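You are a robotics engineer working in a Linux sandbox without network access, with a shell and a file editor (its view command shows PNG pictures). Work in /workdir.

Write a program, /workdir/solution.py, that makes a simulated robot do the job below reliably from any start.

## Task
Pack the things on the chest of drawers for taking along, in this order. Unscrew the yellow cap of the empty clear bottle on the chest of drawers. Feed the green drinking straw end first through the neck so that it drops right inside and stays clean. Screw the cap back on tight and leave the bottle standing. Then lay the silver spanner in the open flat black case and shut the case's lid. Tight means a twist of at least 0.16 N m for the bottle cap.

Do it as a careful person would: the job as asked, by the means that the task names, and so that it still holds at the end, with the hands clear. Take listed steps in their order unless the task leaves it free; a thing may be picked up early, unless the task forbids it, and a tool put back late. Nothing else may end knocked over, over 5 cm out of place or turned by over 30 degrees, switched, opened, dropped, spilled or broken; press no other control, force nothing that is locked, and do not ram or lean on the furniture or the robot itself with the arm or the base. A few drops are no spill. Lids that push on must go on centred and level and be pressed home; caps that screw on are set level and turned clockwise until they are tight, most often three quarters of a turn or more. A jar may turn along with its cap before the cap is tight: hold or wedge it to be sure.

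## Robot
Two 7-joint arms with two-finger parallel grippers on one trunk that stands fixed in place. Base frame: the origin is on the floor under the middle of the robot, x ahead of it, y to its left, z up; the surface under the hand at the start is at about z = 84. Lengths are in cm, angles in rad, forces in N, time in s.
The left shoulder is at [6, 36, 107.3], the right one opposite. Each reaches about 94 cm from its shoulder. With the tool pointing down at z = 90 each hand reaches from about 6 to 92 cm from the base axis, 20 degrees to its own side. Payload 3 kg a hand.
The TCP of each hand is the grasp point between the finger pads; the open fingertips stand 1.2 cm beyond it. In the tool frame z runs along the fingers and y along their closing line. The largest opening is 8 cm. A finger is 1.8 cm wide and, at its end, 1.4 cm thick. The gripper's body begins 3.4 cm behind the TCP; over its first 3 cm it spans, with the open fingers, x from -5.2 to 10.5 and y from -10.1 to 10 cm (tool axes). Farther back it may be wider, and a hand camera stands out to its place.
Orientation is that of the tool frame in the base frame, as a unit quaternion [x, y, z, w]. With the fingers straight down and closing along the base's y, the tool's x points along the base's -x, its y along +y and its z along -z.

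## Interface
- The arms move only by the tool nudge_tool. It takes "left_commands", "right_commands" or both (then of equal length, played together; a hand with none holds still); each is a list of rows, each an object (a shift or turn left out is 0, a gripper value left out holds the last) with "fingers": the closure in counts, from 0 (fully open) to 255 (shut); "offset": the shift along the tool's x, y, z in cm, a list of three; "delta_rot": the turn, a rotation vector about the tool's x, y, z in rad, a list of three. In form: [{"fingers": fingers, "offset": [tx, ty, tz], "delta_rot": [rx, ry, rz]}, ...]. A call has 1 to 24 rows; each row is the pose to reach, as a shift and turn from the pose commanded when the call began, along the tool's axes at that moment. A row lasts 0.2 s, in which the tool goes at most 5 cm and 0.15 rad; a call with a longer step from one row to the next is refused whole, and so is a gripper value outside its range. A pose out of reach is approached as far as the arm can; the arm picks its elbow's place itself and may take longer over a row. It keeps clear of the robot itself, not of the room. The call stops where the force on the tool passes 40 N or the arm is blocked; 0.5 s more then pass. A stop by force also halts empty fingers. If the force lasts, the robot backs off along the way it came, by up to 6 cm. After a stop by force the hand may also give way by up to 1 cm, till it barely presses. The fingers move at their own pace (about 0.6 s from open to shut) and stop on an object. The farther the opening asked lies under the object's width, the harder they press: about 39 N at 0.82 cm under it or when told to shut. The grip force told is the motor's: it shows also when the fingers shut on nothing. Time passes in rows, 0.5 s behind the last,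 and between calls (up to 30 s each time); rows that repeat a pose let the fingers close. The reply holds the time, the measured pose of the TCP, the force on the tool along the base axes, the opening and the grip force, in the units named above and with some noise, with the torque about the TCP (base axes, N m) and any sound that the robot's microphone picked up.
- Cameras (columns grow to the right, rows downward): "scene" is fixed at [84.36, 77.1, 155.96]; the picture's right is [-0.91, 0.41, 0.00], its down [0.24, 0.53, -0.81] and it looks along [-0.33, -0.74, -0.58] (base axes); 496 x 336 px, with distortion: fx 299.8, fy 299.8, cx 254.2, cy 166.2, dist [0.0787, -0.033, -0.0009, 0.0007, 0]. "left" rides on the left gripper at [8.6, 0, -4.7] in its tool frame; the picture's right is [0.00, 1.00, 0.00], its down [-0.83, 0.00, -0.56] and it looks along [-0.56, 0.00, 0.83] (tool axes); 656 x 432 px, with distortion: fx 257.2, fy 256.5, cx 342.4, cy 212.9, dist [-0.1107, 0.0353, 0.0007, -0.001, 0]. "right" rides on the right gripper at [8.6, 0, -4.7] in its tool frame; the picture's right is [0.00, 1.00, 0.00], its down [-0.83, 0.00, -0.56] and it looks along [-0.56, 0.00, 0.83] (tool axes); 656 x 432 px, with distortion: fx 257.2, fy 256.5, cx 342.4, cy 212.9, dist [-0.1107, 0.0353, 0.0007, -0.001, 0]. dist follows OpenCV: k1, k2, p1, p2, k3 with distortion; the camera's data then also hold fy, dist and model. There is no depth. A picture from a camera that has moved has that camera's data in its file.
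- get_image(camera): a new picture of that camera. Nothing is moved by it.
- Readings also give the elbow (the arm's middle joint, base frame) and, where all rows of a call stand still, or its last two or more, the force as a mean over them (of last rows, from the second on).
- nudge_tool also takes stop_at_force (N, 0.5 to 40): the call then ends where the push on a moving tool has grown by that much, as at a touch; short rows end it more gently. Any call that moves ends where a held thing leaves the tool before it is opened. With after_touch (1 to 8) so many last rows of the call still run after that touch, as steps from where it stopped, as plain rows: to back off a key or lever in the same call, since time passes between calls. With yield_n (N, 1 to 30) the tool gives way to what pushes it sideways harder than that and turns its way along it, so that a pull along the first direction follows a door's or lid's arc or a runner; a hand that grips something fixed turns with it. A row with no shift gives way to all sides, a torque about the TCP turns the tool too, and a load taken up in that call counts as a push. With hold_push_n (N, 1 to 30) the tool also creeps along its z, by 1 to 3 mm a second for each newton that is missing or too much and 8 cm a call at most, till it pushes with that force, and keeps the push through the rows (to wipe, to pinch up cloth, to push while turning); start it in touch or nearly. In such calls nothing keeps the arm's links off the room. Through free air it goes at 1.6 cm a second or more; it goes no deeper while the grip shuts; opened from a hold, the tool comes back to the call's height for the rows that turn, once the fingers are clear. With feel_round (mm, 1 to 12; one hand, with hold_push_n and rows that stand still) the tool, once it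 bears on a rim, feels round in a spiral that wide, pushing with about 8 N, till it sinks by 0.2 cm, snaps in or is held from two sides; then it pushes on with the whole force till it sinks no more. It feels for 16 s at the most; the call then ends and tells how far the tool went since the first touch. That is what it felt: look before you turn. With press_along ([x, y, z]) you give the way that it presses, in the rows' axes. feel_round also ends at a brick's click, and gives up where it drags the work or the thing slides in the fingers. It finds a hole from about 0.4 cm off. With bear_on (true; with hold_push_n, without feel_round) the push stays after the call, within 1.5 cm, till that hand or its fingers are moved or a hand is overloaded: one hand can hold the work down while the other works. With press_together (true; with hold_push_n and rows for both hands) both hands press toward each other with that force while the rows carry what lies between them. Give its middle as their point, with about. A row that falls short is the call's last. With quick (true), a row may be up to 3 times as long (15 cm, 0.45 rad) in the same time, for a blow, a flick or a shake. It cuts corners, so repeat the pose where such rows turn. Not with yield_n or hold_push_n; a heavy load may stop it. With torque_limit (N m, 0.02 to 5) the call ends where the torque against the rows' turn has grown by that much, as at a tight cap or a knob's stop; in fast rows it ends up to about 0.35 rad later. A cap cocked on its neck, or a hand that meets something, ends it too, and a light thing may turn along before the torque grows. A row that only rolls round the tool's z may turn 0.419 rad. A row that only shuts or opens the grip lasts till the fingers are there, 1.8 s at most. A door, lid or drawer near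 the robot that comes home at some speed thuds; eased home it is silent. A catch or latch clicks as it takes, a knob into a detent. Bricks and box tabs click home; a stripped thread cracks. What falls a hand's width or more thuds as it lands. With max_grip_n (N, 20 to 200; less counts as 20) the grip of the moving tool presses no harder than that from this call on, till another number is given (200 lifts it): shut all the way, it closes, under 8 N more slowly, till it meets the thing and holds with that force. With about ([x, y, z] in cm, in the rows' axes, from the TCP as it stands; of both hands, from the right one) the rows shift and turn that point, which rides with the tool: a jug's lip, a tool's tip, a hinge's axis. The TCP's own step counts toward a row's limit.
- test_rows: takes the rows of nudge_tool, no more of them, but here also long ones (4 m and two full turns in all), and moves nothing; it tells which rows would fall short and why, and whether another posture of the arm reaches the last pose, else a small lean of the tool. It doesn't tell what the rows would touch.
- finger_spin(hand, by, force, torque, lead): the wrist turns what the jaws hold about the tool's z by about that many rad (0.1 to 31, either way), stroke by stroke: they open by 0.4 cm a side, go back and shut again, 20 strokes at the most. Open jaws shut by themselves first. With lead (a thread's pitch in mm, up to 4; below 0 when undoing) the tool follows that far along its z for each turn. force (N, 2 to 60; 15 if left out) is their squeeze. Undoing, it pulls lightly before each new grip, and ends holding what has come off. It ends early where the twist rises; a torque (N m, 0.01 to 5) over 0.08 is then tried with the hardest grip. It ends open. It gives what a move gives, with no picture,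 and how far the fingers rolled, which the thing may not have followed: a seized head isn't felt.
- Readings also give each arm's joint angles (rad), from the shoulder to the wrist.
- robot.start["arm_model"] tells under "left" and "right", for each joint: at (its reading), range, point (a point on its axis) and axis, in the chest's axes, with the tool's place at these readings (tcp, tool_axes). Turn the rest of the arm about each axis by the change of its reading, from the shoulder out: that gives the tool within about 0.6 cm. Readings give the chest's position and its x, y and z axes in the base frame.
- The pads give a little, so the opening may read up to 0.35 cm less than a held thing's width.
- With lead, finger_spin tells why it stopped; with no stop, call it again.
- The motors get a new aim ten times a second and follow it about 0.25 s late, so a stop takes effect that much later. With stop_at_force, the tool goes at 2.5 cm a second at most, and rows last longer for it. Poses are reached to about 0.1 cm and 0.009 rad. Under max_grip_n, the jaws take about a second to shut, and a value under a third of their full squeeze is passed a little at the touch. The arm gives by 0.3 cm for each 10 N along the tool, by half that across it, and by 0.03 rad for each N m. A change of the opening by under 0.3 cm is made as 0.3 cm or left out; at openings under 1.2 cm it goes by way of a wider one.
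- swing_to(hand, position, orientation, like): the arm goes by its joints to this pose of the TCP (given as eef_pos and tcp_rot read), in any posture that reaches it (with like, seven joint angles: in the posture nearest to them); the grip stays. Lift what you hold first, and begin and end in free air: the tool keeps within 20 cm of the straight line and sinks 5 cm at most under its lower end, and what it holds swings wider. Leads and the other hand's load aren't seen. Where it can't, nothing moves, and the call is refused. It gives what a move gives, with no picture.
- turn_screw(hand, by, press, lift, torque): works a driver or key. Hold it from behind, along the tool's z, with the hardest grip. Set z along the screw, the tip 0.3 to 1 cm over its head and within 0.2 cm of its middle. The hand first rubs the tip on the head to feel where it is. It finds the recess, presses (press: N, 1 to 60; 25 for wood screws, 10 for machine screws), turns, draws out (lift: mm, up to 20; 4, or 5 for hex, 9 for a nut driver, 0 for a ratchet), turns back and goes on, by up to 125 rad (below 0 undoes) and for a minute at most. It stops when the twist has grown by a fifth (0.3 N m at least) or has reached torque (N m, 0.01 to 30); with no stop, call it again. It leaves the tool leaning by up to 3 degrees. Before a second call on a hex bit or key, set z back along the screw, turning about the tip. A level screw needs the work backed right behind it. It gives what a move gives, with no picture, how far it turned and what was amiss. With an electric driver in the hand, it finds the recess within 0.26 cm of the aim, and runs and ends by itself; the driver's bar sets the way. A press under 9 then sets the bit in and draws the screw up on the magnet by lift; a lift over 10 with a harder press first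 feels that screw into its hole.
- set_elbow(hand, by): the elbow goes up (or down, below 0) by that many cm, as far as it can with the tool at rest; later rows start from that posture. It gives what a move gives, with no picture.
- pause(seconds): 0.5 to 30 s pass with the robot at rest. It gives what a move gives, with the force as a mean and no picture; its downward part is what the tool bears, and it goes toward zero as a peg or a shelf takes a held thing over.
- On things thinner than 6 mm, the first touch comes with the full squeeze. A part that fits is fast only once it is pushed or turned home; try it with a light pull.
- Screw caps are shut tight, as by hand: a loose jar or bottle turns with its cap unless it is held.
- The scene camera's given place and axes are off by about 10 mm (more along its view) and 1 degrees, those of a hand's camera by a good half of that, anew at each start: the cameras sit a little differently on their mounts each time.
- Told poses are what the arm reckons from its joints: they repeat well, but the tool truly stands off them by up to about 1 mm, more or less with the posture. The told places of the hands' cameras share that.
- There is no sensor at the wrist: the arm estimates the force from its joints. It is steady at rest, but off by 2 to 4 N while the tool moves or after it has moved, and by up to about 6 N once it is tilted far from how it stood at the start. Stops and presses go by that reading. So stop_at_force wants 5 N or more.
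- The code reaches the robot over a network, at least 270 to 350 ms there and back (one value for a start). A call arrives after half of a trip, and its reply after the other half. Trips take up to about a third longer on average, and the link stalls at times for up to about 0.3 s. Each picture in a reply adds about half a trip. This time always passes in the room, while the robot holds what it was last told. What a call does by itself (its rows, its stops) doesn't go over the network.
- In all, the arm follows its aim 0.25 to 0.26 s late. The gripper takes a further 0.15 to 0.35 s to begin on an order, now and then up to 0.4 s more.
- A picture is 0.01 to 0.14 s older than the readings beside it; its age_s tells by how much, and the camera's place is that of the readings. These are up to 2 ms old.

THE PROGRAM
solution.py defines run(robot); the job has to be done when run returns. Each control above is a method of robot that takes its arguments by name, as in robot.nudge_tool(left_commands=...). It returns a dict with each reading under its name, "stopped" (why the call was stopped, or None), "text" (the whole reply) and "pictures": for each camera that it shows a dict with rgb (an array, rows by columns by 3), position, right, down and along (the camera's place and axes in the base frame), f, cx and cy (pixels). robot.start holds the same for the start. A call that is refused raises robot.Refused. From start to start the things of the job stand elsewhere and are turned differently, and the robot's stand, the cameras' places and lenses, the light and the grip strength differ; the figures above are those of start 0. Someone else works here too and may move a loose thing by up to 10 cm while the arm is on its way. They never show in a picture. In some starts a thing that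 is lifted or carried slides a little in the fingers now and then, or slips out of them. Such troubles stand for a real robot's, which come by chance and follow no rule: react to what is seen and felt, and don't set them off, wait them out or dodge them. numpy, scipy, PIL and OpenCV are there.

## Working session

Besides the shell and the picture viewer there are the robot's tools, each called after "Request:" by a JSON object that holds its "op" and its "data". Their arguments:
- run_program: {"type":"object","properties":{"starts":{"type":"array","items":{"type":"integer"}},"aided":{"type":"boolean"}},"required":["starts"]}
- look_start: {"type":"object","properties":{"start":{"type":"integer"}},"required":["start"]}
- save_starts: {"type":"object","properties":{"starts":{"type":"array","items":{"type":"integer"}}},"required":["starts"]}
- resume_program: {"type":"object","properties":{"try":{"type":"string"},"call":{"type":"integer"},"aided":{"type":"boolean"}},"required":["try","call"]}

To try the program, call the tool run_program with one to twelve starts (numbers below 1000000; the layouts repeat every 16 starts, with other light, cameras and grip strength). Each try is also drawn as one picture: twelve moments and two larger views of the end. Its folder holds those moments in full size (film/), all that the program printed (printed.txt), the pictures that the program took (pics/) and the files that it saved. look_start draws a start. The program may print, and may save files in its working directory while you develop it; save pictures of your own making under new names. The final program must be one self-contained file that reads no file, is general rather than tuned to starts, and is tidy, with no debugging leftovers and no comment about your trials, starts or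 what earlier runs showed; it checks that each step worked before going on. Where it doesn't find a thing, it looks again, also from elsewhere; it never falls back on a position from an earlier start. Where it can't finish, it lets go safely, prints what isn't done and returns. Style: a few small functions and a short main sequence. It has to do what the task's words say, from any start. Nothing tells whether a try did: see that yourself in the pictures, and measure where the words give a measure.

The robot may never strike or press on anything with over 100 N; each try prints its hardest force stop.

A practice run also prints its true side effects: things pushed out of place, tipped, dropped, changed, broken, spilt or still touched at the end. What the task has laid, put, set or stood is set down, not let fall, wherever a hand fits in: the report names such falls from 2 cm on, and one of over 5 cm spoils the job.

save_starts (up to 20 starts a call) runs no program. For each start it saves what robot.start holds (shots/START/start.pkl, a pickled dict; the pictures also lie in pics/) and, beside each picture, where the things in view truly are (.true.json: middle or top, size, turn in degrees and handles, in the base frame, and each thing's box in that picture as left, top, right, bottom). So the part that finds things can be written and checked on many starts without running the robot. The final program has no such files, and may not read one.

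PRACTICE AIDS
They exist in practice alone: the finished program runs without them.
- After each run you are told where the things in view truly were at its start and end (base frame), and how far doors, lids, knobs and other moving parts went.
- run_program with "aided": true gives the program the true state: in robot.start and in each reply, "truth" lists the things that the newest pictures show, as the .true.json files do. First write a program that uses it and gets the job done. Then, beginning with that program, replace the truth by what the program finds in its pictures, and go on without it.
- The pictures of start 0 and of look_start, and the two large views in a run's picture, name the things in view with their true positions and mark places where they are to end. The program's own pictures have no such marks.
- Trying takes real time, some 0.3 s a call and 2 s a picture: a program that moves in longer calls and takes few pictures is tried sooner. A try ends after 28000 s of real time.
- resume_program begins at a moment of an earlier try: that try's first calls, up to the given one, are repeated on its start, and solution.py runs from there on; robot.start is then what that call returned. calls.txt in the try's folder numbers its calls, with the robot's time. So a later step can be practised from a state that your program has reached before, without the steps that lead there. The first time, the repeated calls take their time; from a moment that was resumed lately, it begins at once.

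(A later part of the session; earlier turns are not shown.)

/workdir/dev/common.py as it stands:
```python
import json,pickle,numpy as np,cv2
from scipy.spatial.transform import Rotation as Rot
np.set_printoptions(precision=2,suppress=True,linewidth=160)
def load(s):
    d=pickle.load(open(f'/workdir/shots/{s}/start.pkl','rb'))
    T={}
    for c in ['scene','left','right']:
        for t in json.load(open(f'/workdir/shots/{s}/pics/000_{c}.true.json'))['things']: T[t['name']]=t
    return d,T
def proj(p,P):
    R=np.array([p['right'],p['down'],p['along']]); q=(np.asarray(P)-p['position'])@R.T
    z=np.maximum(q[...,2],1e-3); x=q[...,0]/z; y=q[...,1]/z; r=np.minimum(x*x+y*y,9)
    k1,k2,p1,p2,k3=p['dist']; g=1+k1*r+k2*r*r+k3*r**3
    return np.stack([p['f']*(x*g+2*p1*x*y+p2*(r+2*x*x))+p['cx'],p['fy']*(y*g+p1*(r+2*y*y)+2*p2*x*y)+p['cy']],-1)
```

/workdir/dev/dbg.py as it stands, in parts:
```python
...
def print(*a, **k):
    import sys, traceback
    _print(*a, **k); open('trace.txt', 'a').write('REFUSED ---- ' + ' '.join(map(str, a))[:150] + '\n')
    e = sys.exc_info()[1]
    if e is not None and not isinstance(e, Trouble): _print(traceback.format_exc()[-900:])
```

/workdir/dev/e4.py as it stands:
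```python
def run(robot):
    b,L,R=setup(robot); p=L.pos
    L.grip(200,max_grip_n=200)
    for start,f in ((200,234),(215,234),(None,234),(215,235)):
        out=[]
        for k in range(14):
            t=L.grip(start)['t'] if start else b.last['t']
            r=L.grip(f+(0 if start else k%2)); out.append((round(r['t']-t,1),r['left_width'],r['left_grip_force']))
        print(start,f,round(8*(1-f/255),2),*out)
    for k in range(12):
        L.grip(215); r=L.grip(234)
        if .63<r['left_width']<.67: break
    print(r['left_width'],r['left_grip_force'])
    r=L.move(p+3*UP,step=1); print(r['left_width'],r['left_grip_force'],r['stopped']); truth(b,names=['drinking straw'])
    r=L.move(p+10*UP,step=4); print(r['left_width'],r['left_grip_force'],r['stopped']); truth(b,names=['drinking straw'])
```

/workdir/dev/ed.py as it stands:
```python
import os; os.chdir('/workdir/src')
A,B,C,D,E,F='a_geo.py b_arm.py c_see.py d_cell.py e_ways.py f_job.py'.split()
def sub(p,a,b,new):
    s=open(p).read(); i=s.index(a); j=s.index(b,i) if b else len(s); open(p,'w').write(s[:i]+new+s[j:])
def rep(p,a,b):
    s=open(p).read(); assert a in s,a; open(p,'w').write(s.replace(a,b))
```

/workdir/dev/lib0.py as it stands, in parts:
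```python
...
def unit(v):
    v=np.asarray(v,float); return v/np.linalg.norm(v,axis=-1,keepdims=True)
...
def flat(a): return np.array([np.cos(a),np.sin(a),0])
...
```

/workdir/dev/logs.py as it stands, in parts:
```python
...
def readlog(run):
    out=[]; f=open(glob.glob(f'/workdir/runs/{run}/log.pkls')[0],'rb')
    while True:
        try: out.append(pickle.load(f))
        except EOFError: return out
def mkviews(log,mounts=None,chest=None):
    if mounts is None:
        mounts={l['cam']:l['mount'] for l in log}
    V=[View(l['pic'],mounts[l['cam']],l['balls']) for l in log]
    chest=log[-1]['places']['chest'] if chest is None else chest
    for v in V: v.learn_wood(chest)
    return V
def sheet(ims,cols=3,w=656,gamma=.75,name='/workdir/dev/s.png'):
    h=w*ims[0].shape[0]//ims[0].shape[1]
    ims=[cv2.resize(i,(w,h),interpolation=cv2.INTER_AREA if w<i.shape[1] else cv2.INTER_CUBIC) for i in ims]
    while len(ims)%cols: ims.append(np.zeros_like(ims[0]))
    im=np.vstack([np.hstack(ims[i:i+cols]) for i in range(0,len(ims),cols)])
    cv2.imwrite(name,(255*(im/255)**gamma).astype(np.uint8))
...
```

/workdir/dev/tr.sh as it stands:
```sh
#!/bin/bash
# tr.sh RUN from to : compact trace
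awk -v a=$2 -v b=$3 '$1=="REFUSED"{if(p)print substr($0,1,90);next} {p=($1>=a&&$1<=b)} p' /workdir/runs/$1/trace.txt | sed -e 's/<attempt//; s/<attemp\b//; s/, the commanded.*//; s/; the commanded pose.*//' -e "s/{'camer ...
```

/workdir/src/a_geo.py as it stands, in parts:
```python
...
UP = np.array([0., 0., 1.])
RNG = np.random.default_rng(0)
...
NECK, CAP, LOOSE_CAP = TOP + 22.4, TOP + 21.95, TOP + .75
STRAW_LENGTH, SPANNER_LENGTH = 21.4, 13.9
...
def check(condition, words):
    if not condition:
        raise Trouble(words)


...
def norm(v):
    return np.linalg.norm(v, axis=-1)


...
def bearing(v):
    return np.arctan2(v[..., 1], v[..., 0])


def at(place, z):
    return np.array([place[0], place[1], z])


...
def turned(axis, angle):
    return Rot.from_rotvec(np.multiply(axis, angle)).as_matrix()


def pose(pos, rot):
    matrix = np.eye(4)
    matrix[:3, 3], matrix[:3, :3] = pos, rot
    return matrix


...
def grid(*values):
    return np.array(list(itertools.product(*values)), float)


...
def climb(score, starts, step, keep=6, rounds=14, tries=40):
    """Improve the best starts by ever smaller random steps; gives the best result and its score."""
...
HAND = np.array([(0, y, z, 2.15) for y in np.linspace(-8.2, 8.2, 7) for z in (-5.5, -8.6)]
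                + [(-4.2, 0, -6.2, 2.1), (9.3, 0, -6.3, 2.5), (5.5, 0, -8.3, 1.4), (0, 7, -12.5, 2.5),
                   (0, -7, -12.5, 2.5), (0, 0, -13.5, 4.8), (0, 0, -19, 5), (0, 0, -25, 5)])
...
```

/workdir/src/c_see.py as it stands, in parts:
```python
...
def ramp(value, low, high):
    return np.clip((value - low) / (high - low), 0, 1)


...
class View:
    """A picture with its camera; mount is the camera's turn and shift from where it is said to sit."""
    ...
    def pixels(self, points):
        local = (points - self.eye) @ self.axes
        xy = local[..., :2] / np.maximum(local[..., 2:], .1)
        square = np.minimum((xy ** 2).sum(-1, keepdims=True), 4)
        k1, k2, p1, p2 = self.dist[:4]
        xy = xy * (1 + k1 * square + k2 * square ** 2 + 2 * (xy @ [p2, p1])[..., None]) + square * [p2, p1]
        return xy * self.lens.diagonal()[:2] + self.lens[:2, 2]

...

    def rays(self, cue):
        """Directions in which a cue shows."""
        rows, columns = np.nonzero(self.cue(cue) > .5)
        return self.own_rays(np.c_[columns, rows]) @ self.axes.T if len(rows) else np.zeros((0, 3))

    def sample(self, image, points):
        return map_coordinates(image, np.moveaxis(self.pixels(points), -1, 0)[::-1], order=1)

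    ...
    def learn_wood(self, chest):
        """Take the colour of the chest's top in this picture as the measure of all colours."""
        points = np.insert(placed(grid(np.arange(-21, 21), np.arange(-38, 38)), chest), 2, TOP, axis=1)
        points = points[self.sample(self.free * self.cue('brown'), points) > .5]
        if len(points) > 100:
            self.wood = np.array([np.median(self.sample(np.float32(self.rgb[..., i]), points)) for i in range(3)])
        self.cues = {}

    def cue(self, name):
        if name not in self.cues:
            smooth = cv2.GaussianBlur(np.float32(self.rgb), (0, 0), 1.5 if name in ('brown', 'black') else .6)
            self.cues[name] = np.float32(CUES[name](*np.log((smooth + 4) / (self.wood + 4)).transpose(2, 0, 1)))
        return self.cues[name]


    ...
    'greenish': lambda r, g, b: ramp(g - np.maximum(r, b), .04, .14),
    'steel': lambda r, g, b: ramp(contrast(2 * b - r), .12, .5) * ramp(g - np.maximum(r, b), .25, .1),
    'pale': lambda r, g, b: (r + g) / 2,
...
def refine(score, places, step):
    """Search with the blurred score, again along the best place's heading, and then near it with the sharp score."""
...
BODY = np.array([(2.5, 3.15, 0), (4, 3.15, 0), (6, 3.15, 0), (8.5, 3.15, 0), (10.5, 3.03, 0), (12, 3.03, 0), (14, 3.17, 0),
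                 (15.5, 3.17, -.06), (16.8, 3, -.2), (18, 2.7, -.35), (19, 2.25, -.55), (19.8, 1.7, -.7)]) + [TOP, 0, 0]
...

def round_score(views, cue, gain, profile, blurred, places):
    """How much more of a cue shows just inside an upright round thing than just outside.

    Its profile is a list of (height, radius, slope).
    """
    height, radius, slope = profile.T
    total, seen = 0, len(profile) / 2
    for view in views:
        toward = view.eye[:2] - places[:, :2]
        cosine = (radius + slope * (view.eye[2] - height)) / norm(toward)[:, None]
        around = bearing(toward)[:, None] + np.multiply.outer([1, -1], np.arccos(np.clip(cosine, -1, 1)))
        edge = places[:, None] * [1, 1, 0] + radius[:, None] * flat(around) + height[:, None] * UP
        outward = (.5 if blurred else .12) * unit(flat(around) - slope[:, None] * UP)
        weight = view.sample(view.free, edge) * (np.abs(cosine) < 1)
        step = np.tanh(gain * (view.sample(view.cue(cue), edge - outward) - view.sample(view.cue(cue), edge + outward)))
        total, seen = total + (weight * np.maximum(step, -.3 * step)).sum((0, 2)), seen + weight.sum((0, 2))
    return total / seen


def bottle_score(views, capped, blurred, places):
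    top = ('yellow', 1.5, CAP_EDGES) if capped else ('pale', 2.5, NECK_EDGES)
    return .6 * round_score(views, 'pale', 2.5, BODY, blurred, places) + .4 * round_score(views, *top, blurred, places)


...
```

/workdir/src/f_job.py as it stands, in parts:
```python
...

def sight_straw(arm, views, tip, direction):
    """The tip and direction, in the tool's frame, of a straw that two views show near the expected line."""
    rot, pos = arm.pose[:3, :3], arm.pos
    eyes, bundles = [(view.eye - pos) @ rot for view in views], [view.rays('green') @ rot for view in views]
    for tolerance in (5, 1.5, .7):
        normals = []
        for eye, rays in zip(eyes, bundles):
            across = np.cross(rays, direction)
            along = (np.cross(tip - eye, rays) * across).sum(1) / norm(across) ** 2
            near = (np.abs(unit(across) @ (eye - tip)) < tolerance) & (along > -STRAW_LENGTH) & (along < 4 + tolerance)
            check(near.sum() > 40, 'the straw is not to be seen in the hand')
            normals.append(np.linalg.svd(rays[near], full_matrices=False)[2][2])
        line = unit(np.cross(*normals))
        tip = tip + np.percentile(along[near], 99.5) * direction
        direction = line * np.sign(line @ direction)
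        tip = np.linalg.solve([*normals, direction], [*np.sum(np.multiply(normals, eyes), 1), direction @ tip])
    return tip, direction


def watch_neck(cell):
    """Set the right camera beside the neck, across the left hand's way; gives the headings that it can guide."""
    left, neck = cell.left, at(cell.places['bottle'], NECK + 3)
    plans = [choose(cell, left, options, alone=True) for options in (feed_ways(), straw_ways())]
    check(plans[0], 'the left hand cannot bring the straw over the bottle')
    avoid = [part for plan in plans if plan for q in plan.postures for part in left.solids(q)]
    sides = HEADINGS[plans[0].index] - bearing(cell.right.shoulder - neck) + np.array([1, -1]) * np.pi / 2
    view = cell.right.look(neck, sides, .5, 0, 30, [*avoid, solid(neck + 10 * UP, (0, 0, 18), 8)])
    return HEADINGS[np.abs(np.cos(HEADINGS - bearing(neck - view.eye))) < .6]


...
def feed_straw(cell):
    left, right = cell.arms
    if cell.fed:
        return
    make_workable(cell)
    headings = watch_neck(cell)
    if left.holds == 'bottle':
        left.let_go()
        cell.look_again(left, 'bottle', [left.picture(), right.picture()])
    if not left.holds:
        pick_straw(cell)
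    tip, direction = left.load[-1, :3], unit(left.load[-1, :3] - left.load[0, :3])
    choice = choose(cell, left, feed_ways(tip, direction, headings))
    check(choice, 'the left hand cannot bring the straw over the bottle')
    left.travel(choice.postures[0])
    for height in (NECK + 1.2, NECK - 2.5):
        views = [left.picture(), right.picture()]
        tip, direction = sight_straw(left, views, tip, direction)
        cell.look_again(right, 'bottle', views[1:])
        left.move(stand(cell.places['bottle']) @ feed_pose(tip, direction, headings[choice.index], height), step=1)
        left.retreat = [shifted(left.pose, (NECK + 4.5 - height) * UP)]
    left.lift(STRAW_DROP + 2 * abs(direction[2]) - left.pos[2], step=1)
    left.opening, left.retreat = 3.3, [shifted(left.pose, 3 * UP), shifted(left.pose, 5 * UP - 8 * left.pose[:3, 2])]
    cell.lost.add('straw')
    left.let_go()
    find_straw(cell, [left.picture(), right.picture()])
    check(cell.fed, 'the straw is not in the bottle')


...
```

View /workdir/dev/s.png

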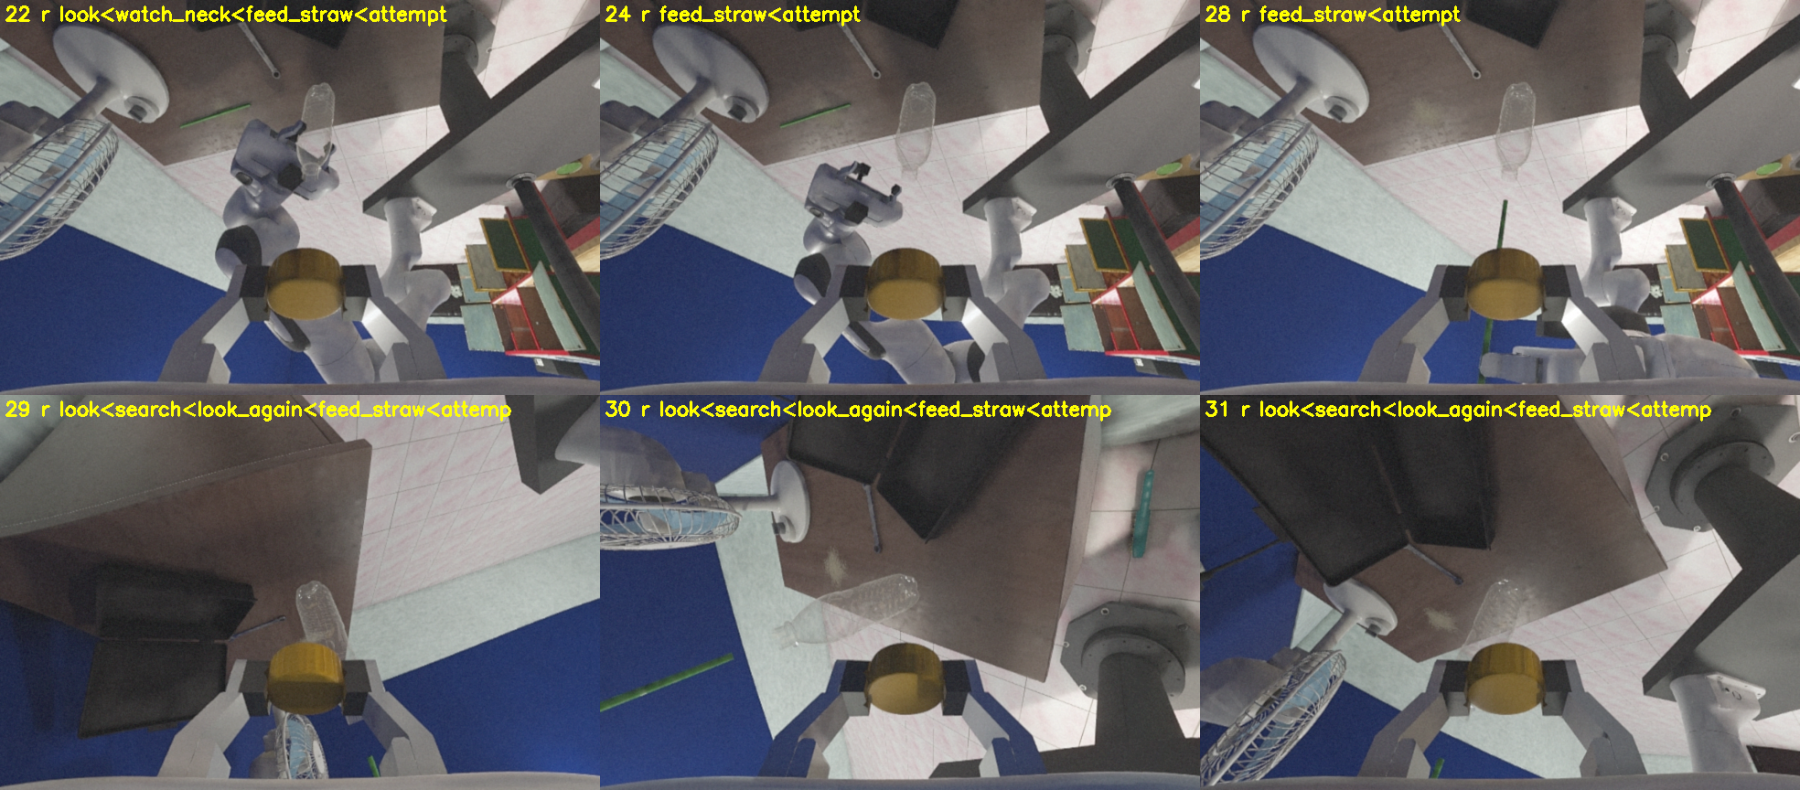

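```bash
cd /workdir/dev; cat > mkset.py <<'E'
from logs import *
import os
# cache of pictures with fresh bottle truth
S=[]
for run in sorted(glob.glob('/workdir/runs/'+sys.argv[1]+'*/log.pkls')):
    run=run.split('/')[-2]; log=readlog(run); mounts={l['cam']:l['mount'] for l in log}
    for i,l in enumerate(log):
        t=l['truth'].get('empty bottle')
        if l['cam']=='scene' or not t or t['t']!=l['read']['t'] or t['tilt']>2: continue
        v=View(l['pic'],mounts[l['cam']],l['balls']); v.learn_wood(log[-1]['places']['chest'])
        p=np.r_[t['centre'][:2],0][None]
        height,radius,slope=BODY.T
        toward=v.eye[:2]-p[:,:2]; cosine=(radius+slope*(v.eye[2]-height))/norm(toward)[:,None]
        around=bearing(toward)[:,None]+np.multiply.outer([1,-1],np.arccos(np.clip(cosine,-1,1)))
        edge=p[:,None]*[1,1,0]+radius[:,None]*flat(around)+height[:,None]*UP; o=unit(flat(around)-slope[:,None]*UP)
        w=(v.sample(v.free,edge)>.9)&(np.abs(cosine)<1)
        prof=np.stack([v.sample(v.cue('pale'),edge+d*o)[w] for d in(-.6,-.3,-.15,0,.15,.3,.6)],1)
        S.append(prof)
S=np.vstack(S); np.save('/tmp/prof.npy',S)
for lo in np.arange(-1.2,1.6,.2):
    m=(S[:,5]>lo)&(S[:,5]<lo+.2)
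    if m.sum()>20: print(f'{lo:.1f}',m.sum(),np.median(S[m]-S[m][:,6:],0).round(2),np.percentile(S[m,2]-S[m,4],[10,30,50,70,90]).round(2))
E
python mkset.py 033; python logs.py 033_start45 "range(25,31)" 3 600; cd ..; dev/tr.sh 033_start45 78 92 140
```

```text
-1.2 59 [ 0.02  0.02  0.01  0.01 -0.   -0.    0.  ] [-0.07 -0.02  0.02  0.08  1.41]
-1.0 201 [ 1.25  1.32  1.09  0.37  0.02 -0.01  0.  ] [-0.02  0.62  0.99  1.17  1.38]
-0.8 639 [1.2  1.24 1.1  0.46 0.04 0.   0.  ] [0.37 0.77 0.93 1.09 1.29]
-0.6 804 [1.07 1.11 1.06 0.54 0.05 0.01 0.  ] [0.17 0.62 0.82 1.02 1.21]
-0.4 943 [0.92 0.97 0.88 0.5  0.08 0.01 0.  ] [0.13 0.51 0.67 0.81 1.04]
-0.2 2393 [0.67 0.72 0.69 0.43 0.09 0.01 0.  ] [0.28 0.43 0.53 0.63 0.76]
-0.0 2432 [0.57 0.63 0.6  0.39 0.09 0.01 0.  ] [0.16 0.33 0.43 0.54 0.69]
0.2 1056 [0.4  0.46 0.45 0.3  0.09 0.02 0.  ] [0.03 0.13 0.21 0.35 0.59]
0.4 496 [0.23 0.26 0.22 0.17 0.1  0.04 0.  ] [-0.11 -0.01  0.04  0.12  0.27]
0.6 416 [0.08 0.09 0.09 0.07 0.06 0.05 0.  ] [-0.13 -0.05 -0.    0.03  0.16]
0.8 937 [-0.14 -0.1  -0.05 -0.02 -0.    0.    0.  ] [-0.15 -0.08 -0.05 -0.02  0.02]
1.0 1065 [-0.17 -0.15 -0.1  -0.04 -0.01 -0.    0.  ] [-0.18 -0.14 -0.09 -0.05 -0.01]
1.2 73 [-0.18 -0.16 -0.12 -0.05 -0.    0.01  0.  ] [-0.24 -0.17 -0.12 -0.09 -0.05]
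78 t177.4 swing<approach<pick_straw<feed_straw L  [75.42,11.57,97.24] F[0.7,-1.5,1.1] w0.0 g29.6  dq0.01
79 t178.9 move<approach<pick_straw<feed_straw L  [75.39,11.61,97.34] F[0.9,-1.4,0.5] w2.5 g0.2 
80 t178.9 picture<look_again<approach<pick_straw<feed_straw<at L [75.39,11.61,97.34] F[0.9,-1.4,0.5] w2.5 g0.2  pic25
81 t181.1 move<approach<pick_straw<feed_straw L  [75.45,11.91,89.25] F[0.8,-1.5,0.3] w2.5 g0.0 
82 t181.1 picture<look_again<approach<pick_straw<feed_straw<at L [75.45,11.91,89.25] F[0.8,-1.5,0.3] w2.5 g0.0  pic26
83 t182.8 move<pick_straw<feed_straw L  [75.32,11.76,85.33] F[0.1,-1.7,-0.3] w2.5 g0.3 
84 t184.2 grip<pick_straw<feed_straw L [75.32,11.78,85.34] F[0.0,-1.7,-0.6] w0.61 g0.8 
85 t186.3 move<take_rod<pick_straw<feed_straw L  [75.33,11.84,93.34] F[1.3,-0.8,-1.7] w0.61 g0.9 
86 t189.1 swing<feed_straw L  [62.71,-1.54,115.62] F[-0.4,-1.3,0.3] w0.61 g1.5  dq0.00
87 t190.8 swing<feed_straw L  [53.4,-7.23,128.7] F[-0.9,-2.6,-0.6] w0.61 g1.1  dq0.03
88 t193.1 swing<feed_straw L  [56.68,-6.1,129.93] F[-1.6,-4.0,-1.3] w0.61 g0.9  dq0.01
89 t193.1 picture<feed_straw L [56.68,-6.1,129.93] F[-1.6,-4.0,-1.3] w0.61 g0.9  pic27
90 t193.1 picture<feed_straw R [66.09,-20.49,126.38] F[1.0,2.1,-1.3] w3.01 g38.2  pic28
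REFUSED ---- feed_straw: the straw is not to be seen in the hand
91 t196.3 swing<look<watch_neck<feed_straw R  [65.31,-20.44,124.56] F[-1.0,0.8,-2.5] w3.01 g38.6  dq0.00
92 t196.3 picture<look<watch_neck<feed_straw R [65.31,-20.44,124.56] F[-1.0,0.8,-2.5] w3.01 g38.6  pic29
```

View /workdir/dev/s.png

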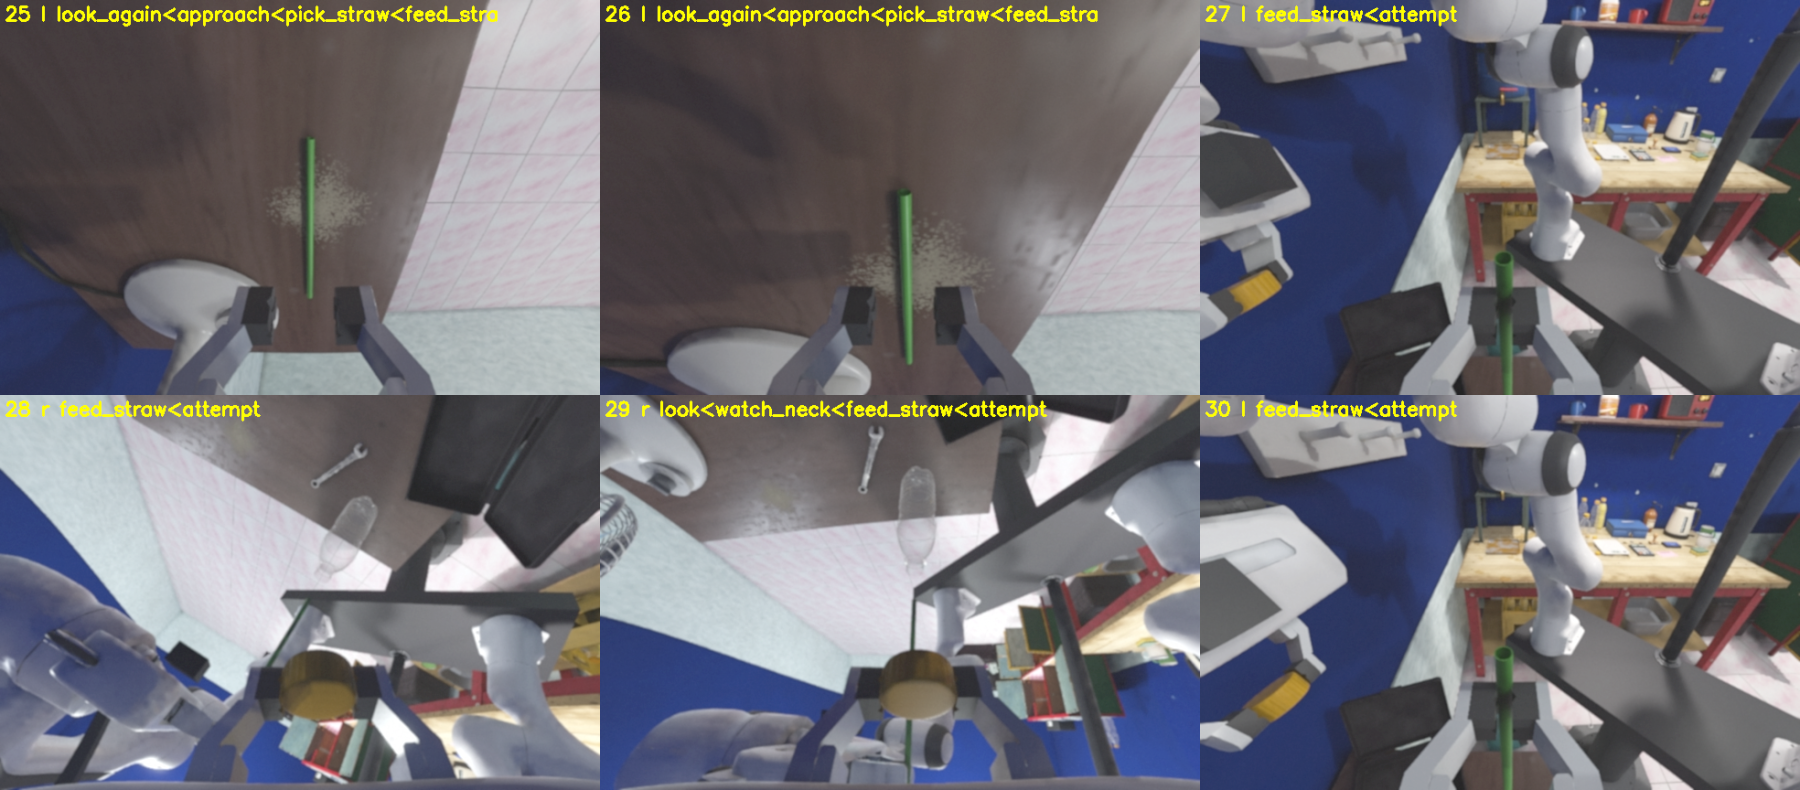

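```bash
cd /workdir/dev; cat > t_bot.py <<'E'
from logs import *
from fake import Fake
def sets(prefix):
    for run in sorted(glob.glob('/workdir/runs/'+prefix+'*/log.pkls')):
        run=run.split('/')[-2]; log=readlog(run); mounts={l['cam']:l['mount'] for l in log}
        for i,l in enumerate(log):
            t=l['truth'].get('empty bottle'); c=l['truth'].get('bottle cap')
            if i<15 or l['cam']=='scene' or not t or t['t']!=l['read']['t'] or t['tilt']>2: continue
            if not any(k in l['tag'] for k in('bottl','cap','feed_s','watch','find_s','screw')) or 'pick_straw' in l['tag']: continue
            v=View(l['pic'],mounts[l['cam']],l['balls']); v.learn_wood(log[-1]['places']['chest'])
            capped=bool(c and norm(np.array(c['centre'])-[*t['centre'][:2],106])<.6 and c['t']==t['t'])
            yield run[4:],i,l,v,np.r_[t['centre'][:2],0],capped
def old_round(views, cue, gain, profile, blurred, places):
    height, radius, slope = profile.T
    total, seen = 0, len(profile) / 2
    for view in views:
        toward = view.eye[:2] - places[:, :2]
        cosine = (radius + slope * (view.eye[2] - height)) / norm(toward)[:, None]
        around = bearing(toward)[:, None] + np.multiply.outer([1, -1], np.arccos(np.clip(cosine, -1, 1)))
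        edge = places[:, None] * [1, 1, 0] + radius[:, None] * flat(around) + height[:, None] * UP
        outward = (.5 if blurred else .12) * unit(flat(around) - slope[:, None] * UP)
        weight = view.sample(view.free, edge) * (np.abs(cosine) < 1)
        inner,outer=view.sample(view.cue(cue), edge - outward) , view.sample(view.cue(cue), edge + outward)
        step = np.tanh(gain * (inner-outer)); ev=np.maximum(step, -.3 * step)
        if MODE and cue=='pale':
            light=ramp(outer,.55,.85)
            neg=np.tanh(MODE[0]*(outer-inner))*ramp(inner,.4,.6)
            ev=(1-light)*np.maximum(step,MODE[3]*step)+light*neg*MODE[2]
            weight=weight*(1-MODE[1]*ramp(outer,.2,.5))
        total, seen = total + (weight * ev).sum((0, 2)), seen + weight.sum((0, 2))
    return total / seen
if __name__=='__main__':
    import logs
    logs.round_score=old_round
    D=list(sets('033')); print(len(D))
    off=np.insert(grid(np.arange(-12,12.1,.8),np.arange(-12,12.1,.8)),2,0,axis=1)
    for MODE in eval(sys.argv[1]):
        R=[]
        for run,i,l,v,p,capped in D:
            sc=partial(bottle_score,[v],capped)
            q,here=climb(lambda t:sc(False,t)-.3*((t-p)**2).sum(1),p+RNG.normal(size=(50,3))*[.3,.3,0],(.15,.15,0),keep=1,rounds=6)
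            far=lambda b,t:sc(b,t)-9*(norm(t-p)<3)
            r,there=refine(far,p+off,(.3,.3,0))
            R.append((capped,here,there,norm(q-p),l['tag'].startswith('feed_straw') and l['cam']=='right',np.percentile(sc(False,p+off[norm(off)>4]),98)))
        R=np.array(R); print(MODE)
        for name,m in(('capped',R[:,0]==1),('open',R[:,0]==0),('feed',R[:,4]==1)):
            print('  ',name,m.sum(),'here',np.percentile(R[m,1],[0,5,20,50]),'rival',np.percentile(R[m,2],[50,90,100]),'margin',np.percentile(R[m,1]-R[m,2],[5,20,50]),'err',np.percentile(R[m,3],[50,95,100]),'bg98',np.percentile(R[m,5],[50,95]))
E
time python t_bot.py "[None,(10,.5,1,-.3),(10,.5,1,0),(10,0,1,0),(15,.6,1,.3)]"
```

```text
347
None
   capped 133 here [0.26 0.31 0.41 0.49] rival [0.16 0.23 0.29] margin [0.14 0.23 0.31] err [0.17 0.42 0.44] bg98 [0.09 0.13]
   open 214 here [-0.   -0.    0.09  0.31] rival [0.25 0.32 0.43] margin [-0.25 -0.13  0.03] err [0.1  0.29 0.52] bg98 [0.13 0.18]
   feed 58 here [0.09 0.1  0.14 0.23] rival [0.23 0.28 0.32] margin [-0.11 -0.06  0.  ] err [0.1  0.27 0.29] bg98 [0.12 0.16]
(10, 0.5, 1, -0.3)
   capped 133 here [0.31 0.35 0.41 0.51] rival [0.19 0.25 0.29] margin [0.17 0.23 0.28] err [0.17 0.39 0.45] bg98 [0.09 0.14]
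   open 214 here [-0.   -0.    0.19  0.4 ] rival [0.26 0.37 0.51] margin [-0.25 -0.08  0.14] err [0.12 0.3  0.65] bg98 [0.14 0.2 ]
   feed 58 here [0.29 0.3  0.35 0.4 ] rival [0.25 0.31 0.34] margin [0.01 0.1  0.17] err [0.12 0.29 0.36] bg98 [0.13 0.17]
(10, 0.5, 1, 0)
   capped 133 here [0.31 0.35 0.41 0.51] rival [0.19 0.24 0.28] margin [0.17 0.23 0.28] err [0.18 0.37 0.44] bg98 [0.09 0.13]
   open 214 here [-0.   -0.    0.19  0.4 ] rival [0.25 0.37 0.51] margin [-0.25 -0.06  0.14] err [0.12 0.31 0.63] bg98 [0.13 0.19]
   feed 58 here [0.28 0.3  0.35 0.4 ] rival [0.25 0.31 0.34] margin [0.01 0.1  0.17] err [0.12 0.29 0.36] bg98 [0.13 0.16]
(10, 0, 1, 0)
   capped 133 here [0.28 0.33 0.41 0.49] rival [0.19 0.25 0.32] margin [0.16 0.22 0.28] err [0.18 0.37 0.46] bg98 [0.09 0.13]
   open 214 here [-0.   -0.    0.2   0.44] rival [0.26 0.37 0.49] margin [-0.25 -0.04  0.15] err [0.12 0.31 0.62] bg98 [0.14 0.19]
   feed 58 here [0.33 0.34 0.39 0.45] rival [0.26 0.32 0.34] margin [0.05 0.12 0.17] err [0.11 0.3  0.39] bg98 [0.14 0.16]
(15, 0.6, 1, 0.3)
   capped 133 here [0.31 0.36 0.41 0.51] rival [0.19 0.25 0.29] margin [0.18 0.23 0.28] err [0.18 0.38 0.43] bg98 [0.09 0.13]
   open 214 here [-0.   -0.    0.2   0.41] rival [0.26 0.37 0.52] margin [-0.25 -0.05  0.15] err [0.12 0.32 0.6 ] bg98 [0.13 0.19]
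   feed 58 here [0.29 0.32 0.37 0.42] rival [0.25 0.3  0.35] margin [0.02 0.12 0.17] err [0.12 0.29 0.35] bg98 [0.13 0.16]
real	2m37.631s
user	2m43.552s
sys	0m0.943s
```

```bash
cd /workdir/dev; cat > t_gr.py <<'E'
from logs import *
ims=[]
for run in sorted(glob.glob('/workdir/runs/033*/log.pkls')):
    run=run.split('/')[-2]; log=readlog(run)
    idx=[i for i,l in enumerate(log) if l['tag'].startswith('feed_straw') and l['cam']=='right' and l['read']['left_width']<1][:1]
    for i in idx:
        l=log[i]; v=View(l['pic'],l['mount'],l['balls']); v.learn_wood(l['places']['chest'])
        s=cv2.GaussianBlur(np.float32(v.rgb),(0,0),.6); r,g,b=np.log((s+4)/(v.wood+4)).transpose(2,0,1)
        c=v.pixels(at(l['places']['bottle'],NECK+8)).round().astype(int); sl=np.s_[max(c[1]-60,0):c[1]+60,c[0]-60:c[0]+60]
        a=g-np.maximum(r,b); d=g-(r+b)/2
        top=lambda x:cv2.morphologyEx(np.float32(x),cv2.MORPH_TOPHAT,np.ones((15,15)))
        f=lambda x:np.uint8(255*np.repeat(x[sl][...,None],3,2))
        ims.append(np.hstack([v.rgb[sl][...,::-1],f(ramp(a,0,.3)),f(ramp(top(d),0,.3))]))
sheet(ims,3,600,1)
E
python t_gr.py
```

```text
(no output)
```

View /workdir/dev/s.png

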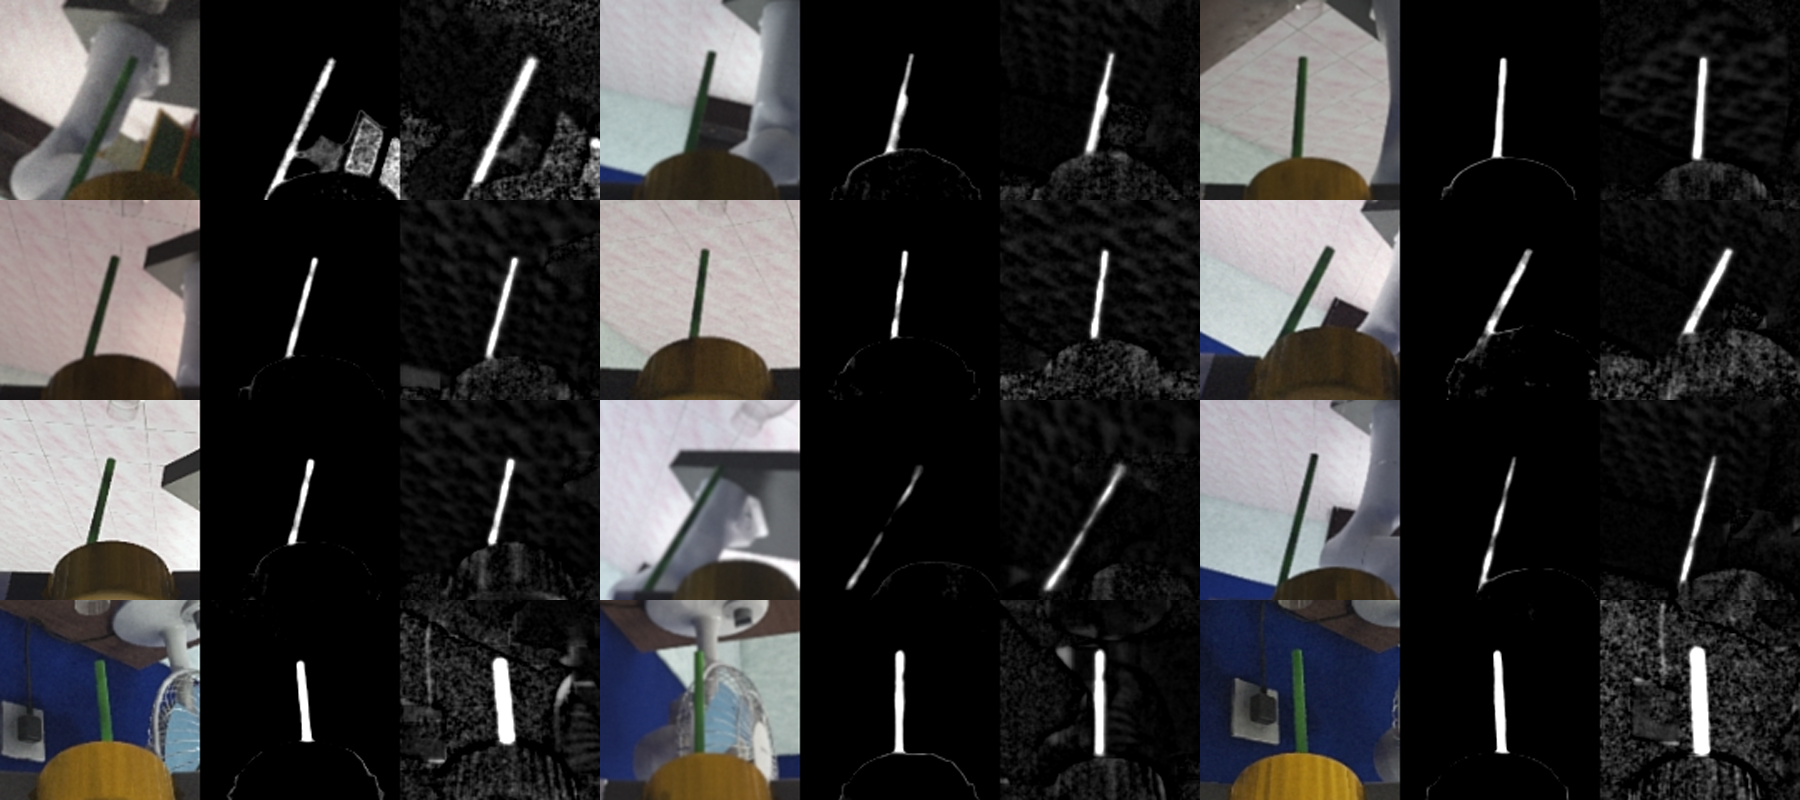

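```bash
cd /workdir/dev; python - <<'E'
from ed import *
sub(C,'def round_score','    height, radius, slope = profile.T','''def yellow_edge(inner, outer):
    return np.tanh(1.5 * np.maximum(inner - outer, 0))


def clear_edge(inner, outer):
    """Clear plastic is paler than a dark ground, and a little darker than a light one."""
    light = ramp(outer, .55, .85)
    return (1 - light) * np.tanh(2.5 * np.maximum(inner - outer, 0)) + light * np.tanh(10 * (outer - inner)) * ramp(inner, .4, .6)


def round_score(views, cue, judge, profile, blurred, places):
    """How well a cue just inside and just outside its outline speaks for an upright round thing.

    Its profile is a list of (height, radius, slope).
    """
''')
sub(C,'        step = np.tanh(gain','    return total / seen','''        shown = judge(view.sample(view.cue(cue), edge - outward), view.sample(view.cue(cue), edge + outward))
        total, seen = total + (weight * shown).sum((0, 2)), seen + weight.sum((0, 2))
''')
rep(C,"'yellow', 1.5,","'yellow', yellow_edge,"); rep(C,"'pale', 2.5,","'pale', clear_edge,")
sub(C,'    def rays(self, cue)','    def sample','')
sub(F,'def sight_straw','def watch_neck','''def sight_straw(arm, own, side):
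    """Correct how the straw sits in a hand, by that hand's own view and one from the side."""
    tool, ends = arm.pose, arm.load[[0, -1], :3]

    def line(trials):
        tips = ends[1] + trials[:, :3]
        return tips, unit(tips - ends[0] - np.outer(trials[:, 3], UP))

    def ridge(view, trials, distances):
        tips, directions = (part[:, None] @ tool[:3, :3].T for part in line(trials))
        points = tool[:3, 3] + tips - np.c_[distances] * directions
        across = unit(np.cross(directions, points - view.eye))
        a, b, *flanks = (view.sample(view.cue('greenish'), points + aside * across) for aside in (.2, -.2, .7, -.7))
        return ((a + b) / 2 - np.maximum(*flanks)).mean(1)

    def score(trials):
        shaft = np.arange(.5, 17, .7)
        end = ridge(side, trials, shaft[:2]) - np.abs(ridge(side, trials, -shaft[:2]))
        return ridge(own, trials, shaft) + ridge(side, trials, shaft) + .2 * end - trials ** 2 @ [.003, .01, .001, .03]

    best, _ = climb(score, grid(np.arange(-4, 4.1), (-.4, 0, .4), np.arange(-9, 9, .3), (-.4, 0, .4)), (.4, .15, .15, .15), keep=3, rounds=8)
    check(min(ridge(view, best[None], np.arange(.5, 17, .7)) for view in (own, side)) > .12, 'the straw is not to be seen in the hand')
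    (tip,), (direction,) = line(best[None])
    arm.load[:, :3] = np.linspace(tip - STRAW_LENGTH * direction, tip, len(arm.load))
    return tip, direction


''')
rep(F,"sight_straw(left, views, tip, direction)","sight_straw(left, *views)")
E
cat > t_sight.py <<'E'
from logs import *
import types,time
for run in sorted(glob.glob('/workdir/runs/'+sys.argv[1]+'*/log.pkls')):
    run=run.split('/')[-2]; log=readlog(run)
    idx=[i for i,l in enumerate(log) if l['tag'].startswith('feed_straw') and l['cam']=='right' and l['read']['left_width']<1][:2]
    out=[]
    for i in idx:
        l=log[i]; V=mkviews(log[i-1:i+1]); r=l['read']
        tool=pose(r['left_eef_pos'],Rot.from_quat(r['left_tcp_rot']).as_matrix())
        n=len(HAND)+6; load=np.c_[(l['balls'][0][n:n+12]-tool[:3,3])@tool[:3,:3],l['balls'][1][n:n+12]]
        res=[]
        for k in range(3):
            arm=types.SimpleNamespace(pose=tool,load=load.copy())
            if k: arm.load[:,:3]=arm.load[:,:3]@turned((0,1,0),.3*(-1)**k)+[2.5*(-1)**k,0,0]
            try:
                t0=time.time(); tip,d=sight_straw(arm,*V); res.append(tip)
                if not k:
                    t=l['truth']['drinking straw']; c=(np.array(t['centre'])-tool[:3,3])@tool[:3,:3]
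                    out.append(f"tip{tip.round(1)} mid err{(tip-d*10.7-c).round(1)} tilt {t['tilt']}/{np.degrees(np.arccos(-(tool[:3,:3]@d)[2])):.0f}")
            except Trouble as e: out.append('FAIL')
        out.append(f'spread{np.ptp(res,axis=0).max():.1f}')
    print(run[4:],*out)
E
python t_sight.py 033
```

```text
start19 tip[-18.9   0.3   1.9] mid err[0.  0.1 0.3] tilt 178/1 spread0.1 tip[-19.    0.3   1.8] mid err[-0.1  0.1  0.2] tilt 180/1 spread0.0
start35 tip[-18.2  -0.2   1.4] mid err[ 0.4 -0.1 -0.1] tilt 180/2 spread2.1 tip[-17.9  -0.2   1.4] mid err[ 0.7 -0.1 -0. ] tilt 180/2 spread0.7
start39 tip[-18.3  -0.1   1.2] mid err[ 0.4  0.  -0. ] tilt 180/1 spread0.1 tip[-18.9  -0.1   1.1] mid err[-0.2  0.1  0. ] tilt 179/0 spread0.2
start41 tip[-18.4   0.1   1.2] mid err[ 0.4 -0.   0.2] tilt 180/1 spread0.8 tip[-15.5   0.1   1.1] mid err[ 3.3 -0.   0.2] tilt 179/1 spread4.6
start42 tip[-19.3   0.1   1.4] mid err[-0.4 -0.   0.2] tilt 180/1 spread1.1 tip[-17.9  -0.2   1. ] mid err[ 1.1 -0.2 -0. ] tilt 180/1 spread1.0
start43 tip[-18.6   0.2   1.1] mid err[ 0.2  0.2 -0.1] tilt 180/1 spread2.0 tip[-19.  -0.   1.] mid err[-0.1  0.  -0. ] tilt 179/1 spread4.3
start44 tip[-18.6  -0.2   1.2] mid err[ 0.1 -0.1  0.1] tilt 180/1 spread0.3 tip[-18.3  -0.1   1.1] mid err[ 0.4 -0.1  0.2] tilt 180/1 spread1.5
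start45 tip[-18.2   0.    1.3] mid err[ 0.6 -0.   0.1] tilt 180/1 FAIL spread0.1 tip[-14.9   0.1   1.3] mid err[3.9 0.  0. ] tilt 180/1 spread2.9
start46 tip[-17.7  -0.1   1.4] mid err[ 1.5 -0.   0. ] tilt 180/2 spread3.4 tip[-17.2   0.    1.5] mid err[ 1.9 -0.   0.2] tilt 180/2 spread0.6
start47 tip[-18.    0.2   1. ] mid err[ 0.7  0.1 -0.1] tilt 180/0 spread0.7 tip[-19.1   0.    1. ] mid err[-0.3  0.  -0. ] tilt 179/1 spread0.6
start48 tip[-19.1  -0.2   1. ] mid err[-0.2 -0.1 -0.1] tilt 180/1 spread0.1 tip[-19.2  -0.4   0.9] mid err[-0.2 -0.2 -0. ] tilt 180/2 spread0.4
start6 tip[-18.9  -0.4   1. ] mid err[-0.1 -0.1 -0. ] tilt 180/1 spread0.0 tip[-19.8  -0.3   1. ] mid err[-0.9 -0.1  0. ] tilt 180/1 spread0.6
```

```bash
cd /workdir/dev; python - <<'E'
from ed import *
sub(F,'def sight_straw','def watch_neck','''def sight_straw(arm, own, side):
    """Correct how the straw sits in a hand, by that hand's own view and one from the side; gives its tip and direction."""
    tool, (near, far) = arm.pose, arm.load[[0, -1], :3]
    shaft, end = np.arange(-16, 0, .7), np.arange(-6, 5, .1)

    def line(trials):
        tips = far + trials * [0, 1, 1]
        return tips, unit(tips - near - trials[:, :1] * UP)

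    def ridge(view, trials, distances):
        tips, directions = (part[:, None] @ tool[:3, :3].T for part in line(trials))
        points = tool[:3, 3] + tips + distances[:, None] * directions
        across = unit(np.cross(directions, points - view.eye))
        a, b, *flanks = (view.sample(view.cue('greenness'), points + aside * across) for aside in (.2, -.2, .7, -.7))
        return np.tanh(8 * np.maximum((a + b) / 2 - np.maximum(*flanks), 0))

    def score(trials):
        return (ridge(own, trials, shaft) + ridge(side, trials, shaft)).mean(1) - trials ** 2 @ [.03, .01, .001]

    best = climb(score, grid((-.4, 0, .4), (-.4, 0, .4), np.arange(-9, 9, .3)), .15, keep=3, rounds=8)[0][None]
    check(min(ridge(view, best, shaft).mean() for view in (own, side)) > .15, 'the straw is not to be seen in the hand')
    (tip,), (direction,) = line(best)
    tip = tip + end[np.cumsum(ridge(side, best, end) - .25).argmax()] * direction
    arm.load[:, :3] = np.linspace(tip - STRAW_LENGTH * direction, tip, len(arm.load))
    return tip, direction


''')
rep(C,"    'steel':","    'greenness': lambda r, g, b: g - (r + b) / 2,\n    'steel':")
E
python t_sight.py 033
```

```text
start19 tip[-18.9   0.1   2. ] mid err[-0.   0.   0.3] tilt 178/2 spread0.4 tip[-19.4   0.1   1.8] mid err[-0.5  0.   0.1] tilt 180/1 spread0.3
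start35 tip[-18.4  -0.2   1.4] mid err[ 0.2 -0.1 -0. ] tilt 180/2 spread0.5 tip[-18.6  -0.1   1.2] mid err[ 0.1 -0.1  0.1] tilt 180/0 spread0.8
start39 tip[-18.6  -0.2   1.5] mid err[ 0.  -0.   0.1] tilt 180/1 spread0.3 tip[-18.9  -0.2   1.5] mid err[-0.2  0.   0.2] tilt 179/1 spread0.2
start41 tip[-18.8  -0.    1.2] mid err[-0.  -0.1  0.3] tilt 180/1 spread0.1 tip[-18.7  -0.1   1.1] mid err[ 0.2 -0.1  0.2] tilt 179/0 spread4.3
start42 tip[-19.3   0.1   1.4] mid err[-0.4  0.   0.1] tilt 180/2 spread0.5 tip[-19.4  -0.    1.4] mid err[-0.4 -0.1  0.1] tilt 180/2 spread0.6
start43 tip[-13.    0.1   2. ] mid err[5.8 0.1 0.1] tilt 180/4 spread4.8 tip[-18.9  -0.1   1.3] mid err[-0.  -0.   0.3] tilt 179/1 spread0.2
start44 tip[-18.6  -0.2   1.6] mid err[ 0.1 -0.2  0.3] tilt 180/2 spread0.8 tip[-18.5  -0.3   1.6] mid err[ 0.1 -0.1  0.3] tilt 180/2 spread0.5
start45 tip[-19.1   0.1   1.2] mid err[-0.3  0.   0.2] tilt 180/0 spread4.8 FAIL FAIL spread0.0
start46 tip[-19.   -0.2   1.3] mid err[ 0.2 -0.1  0.2] tilt 180/1 spread3.6 tip[-19.2   0.1   1.4] mid err[-0.1  0.   0.3] tilt 180/1 spread0.2
start47 FAIL FAIL spread0.0 tip[-18.7   0.3   1.3] mid err[0.1 0.1 0.2] tilt 179/1 FAIL spread0.2
start48 tip[-19.3  -0.2   1.3] mid err[-0.3 -0.1 -0. ] tilt 180/1 spread0.5 tip[-19.2  -0.    1.3] mid err[-0.2 -0.  -0. ] tilt 180/1 spread0.7
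start6 tip[-19.6  -0.1   1.3] mid err[-0.7  0.   0.2] tilt 180/1 spread0.3 tip[-19.6  -0.1   1. ] mid err[-0.7  0.   0.2] tilt 180/1 spread3.2
```

```bash
cd /workdir/dev; sed -i "s/^    check(min(ridge(view, best, shaft)/    DBG.append(' '.join(''.join(str(int(x*9.99)) for x in ridge(v,best,s)[0]) for v,s in((own,shaft),(side,shaft),(side,end[::3]))))\n&/" ../src/f_job.py; sed -e 's/^import types,time/import types,time,logs; logs.DBG=[]/; s/print(run\[4:\],\*out)/print(run[4:],*logs.DBG[::3],sep="\\n  "); logs.DBG.clear()/' t_sight.py > /tmp/ts.py; PYTHONPATH=. python /tmp/ts.py 033; sed -i '/DBG.append/d' ../src/f_job.py
```

```text
Traceback (most recent call last):
  File "/tmp/ts.py", line 1, in <module>
    from logs import *
  File "/workdir/dev/logs.py", line 3, in <module>
    exec(''.join(open(f).read() for f in sorted(glob.glob('/workdir/src/*.py'))))
    ~~~~^^^^^^^^^^^^^^^^^^^^^^^^^^^^^^^^^^^^^^^^^^^^^^^^^^^^^^^^^^^^^^^^^^^^^^^^^
  File "<string>", line 11, in <module>
ModuleNotFoundError: No module named 'cv2'
```

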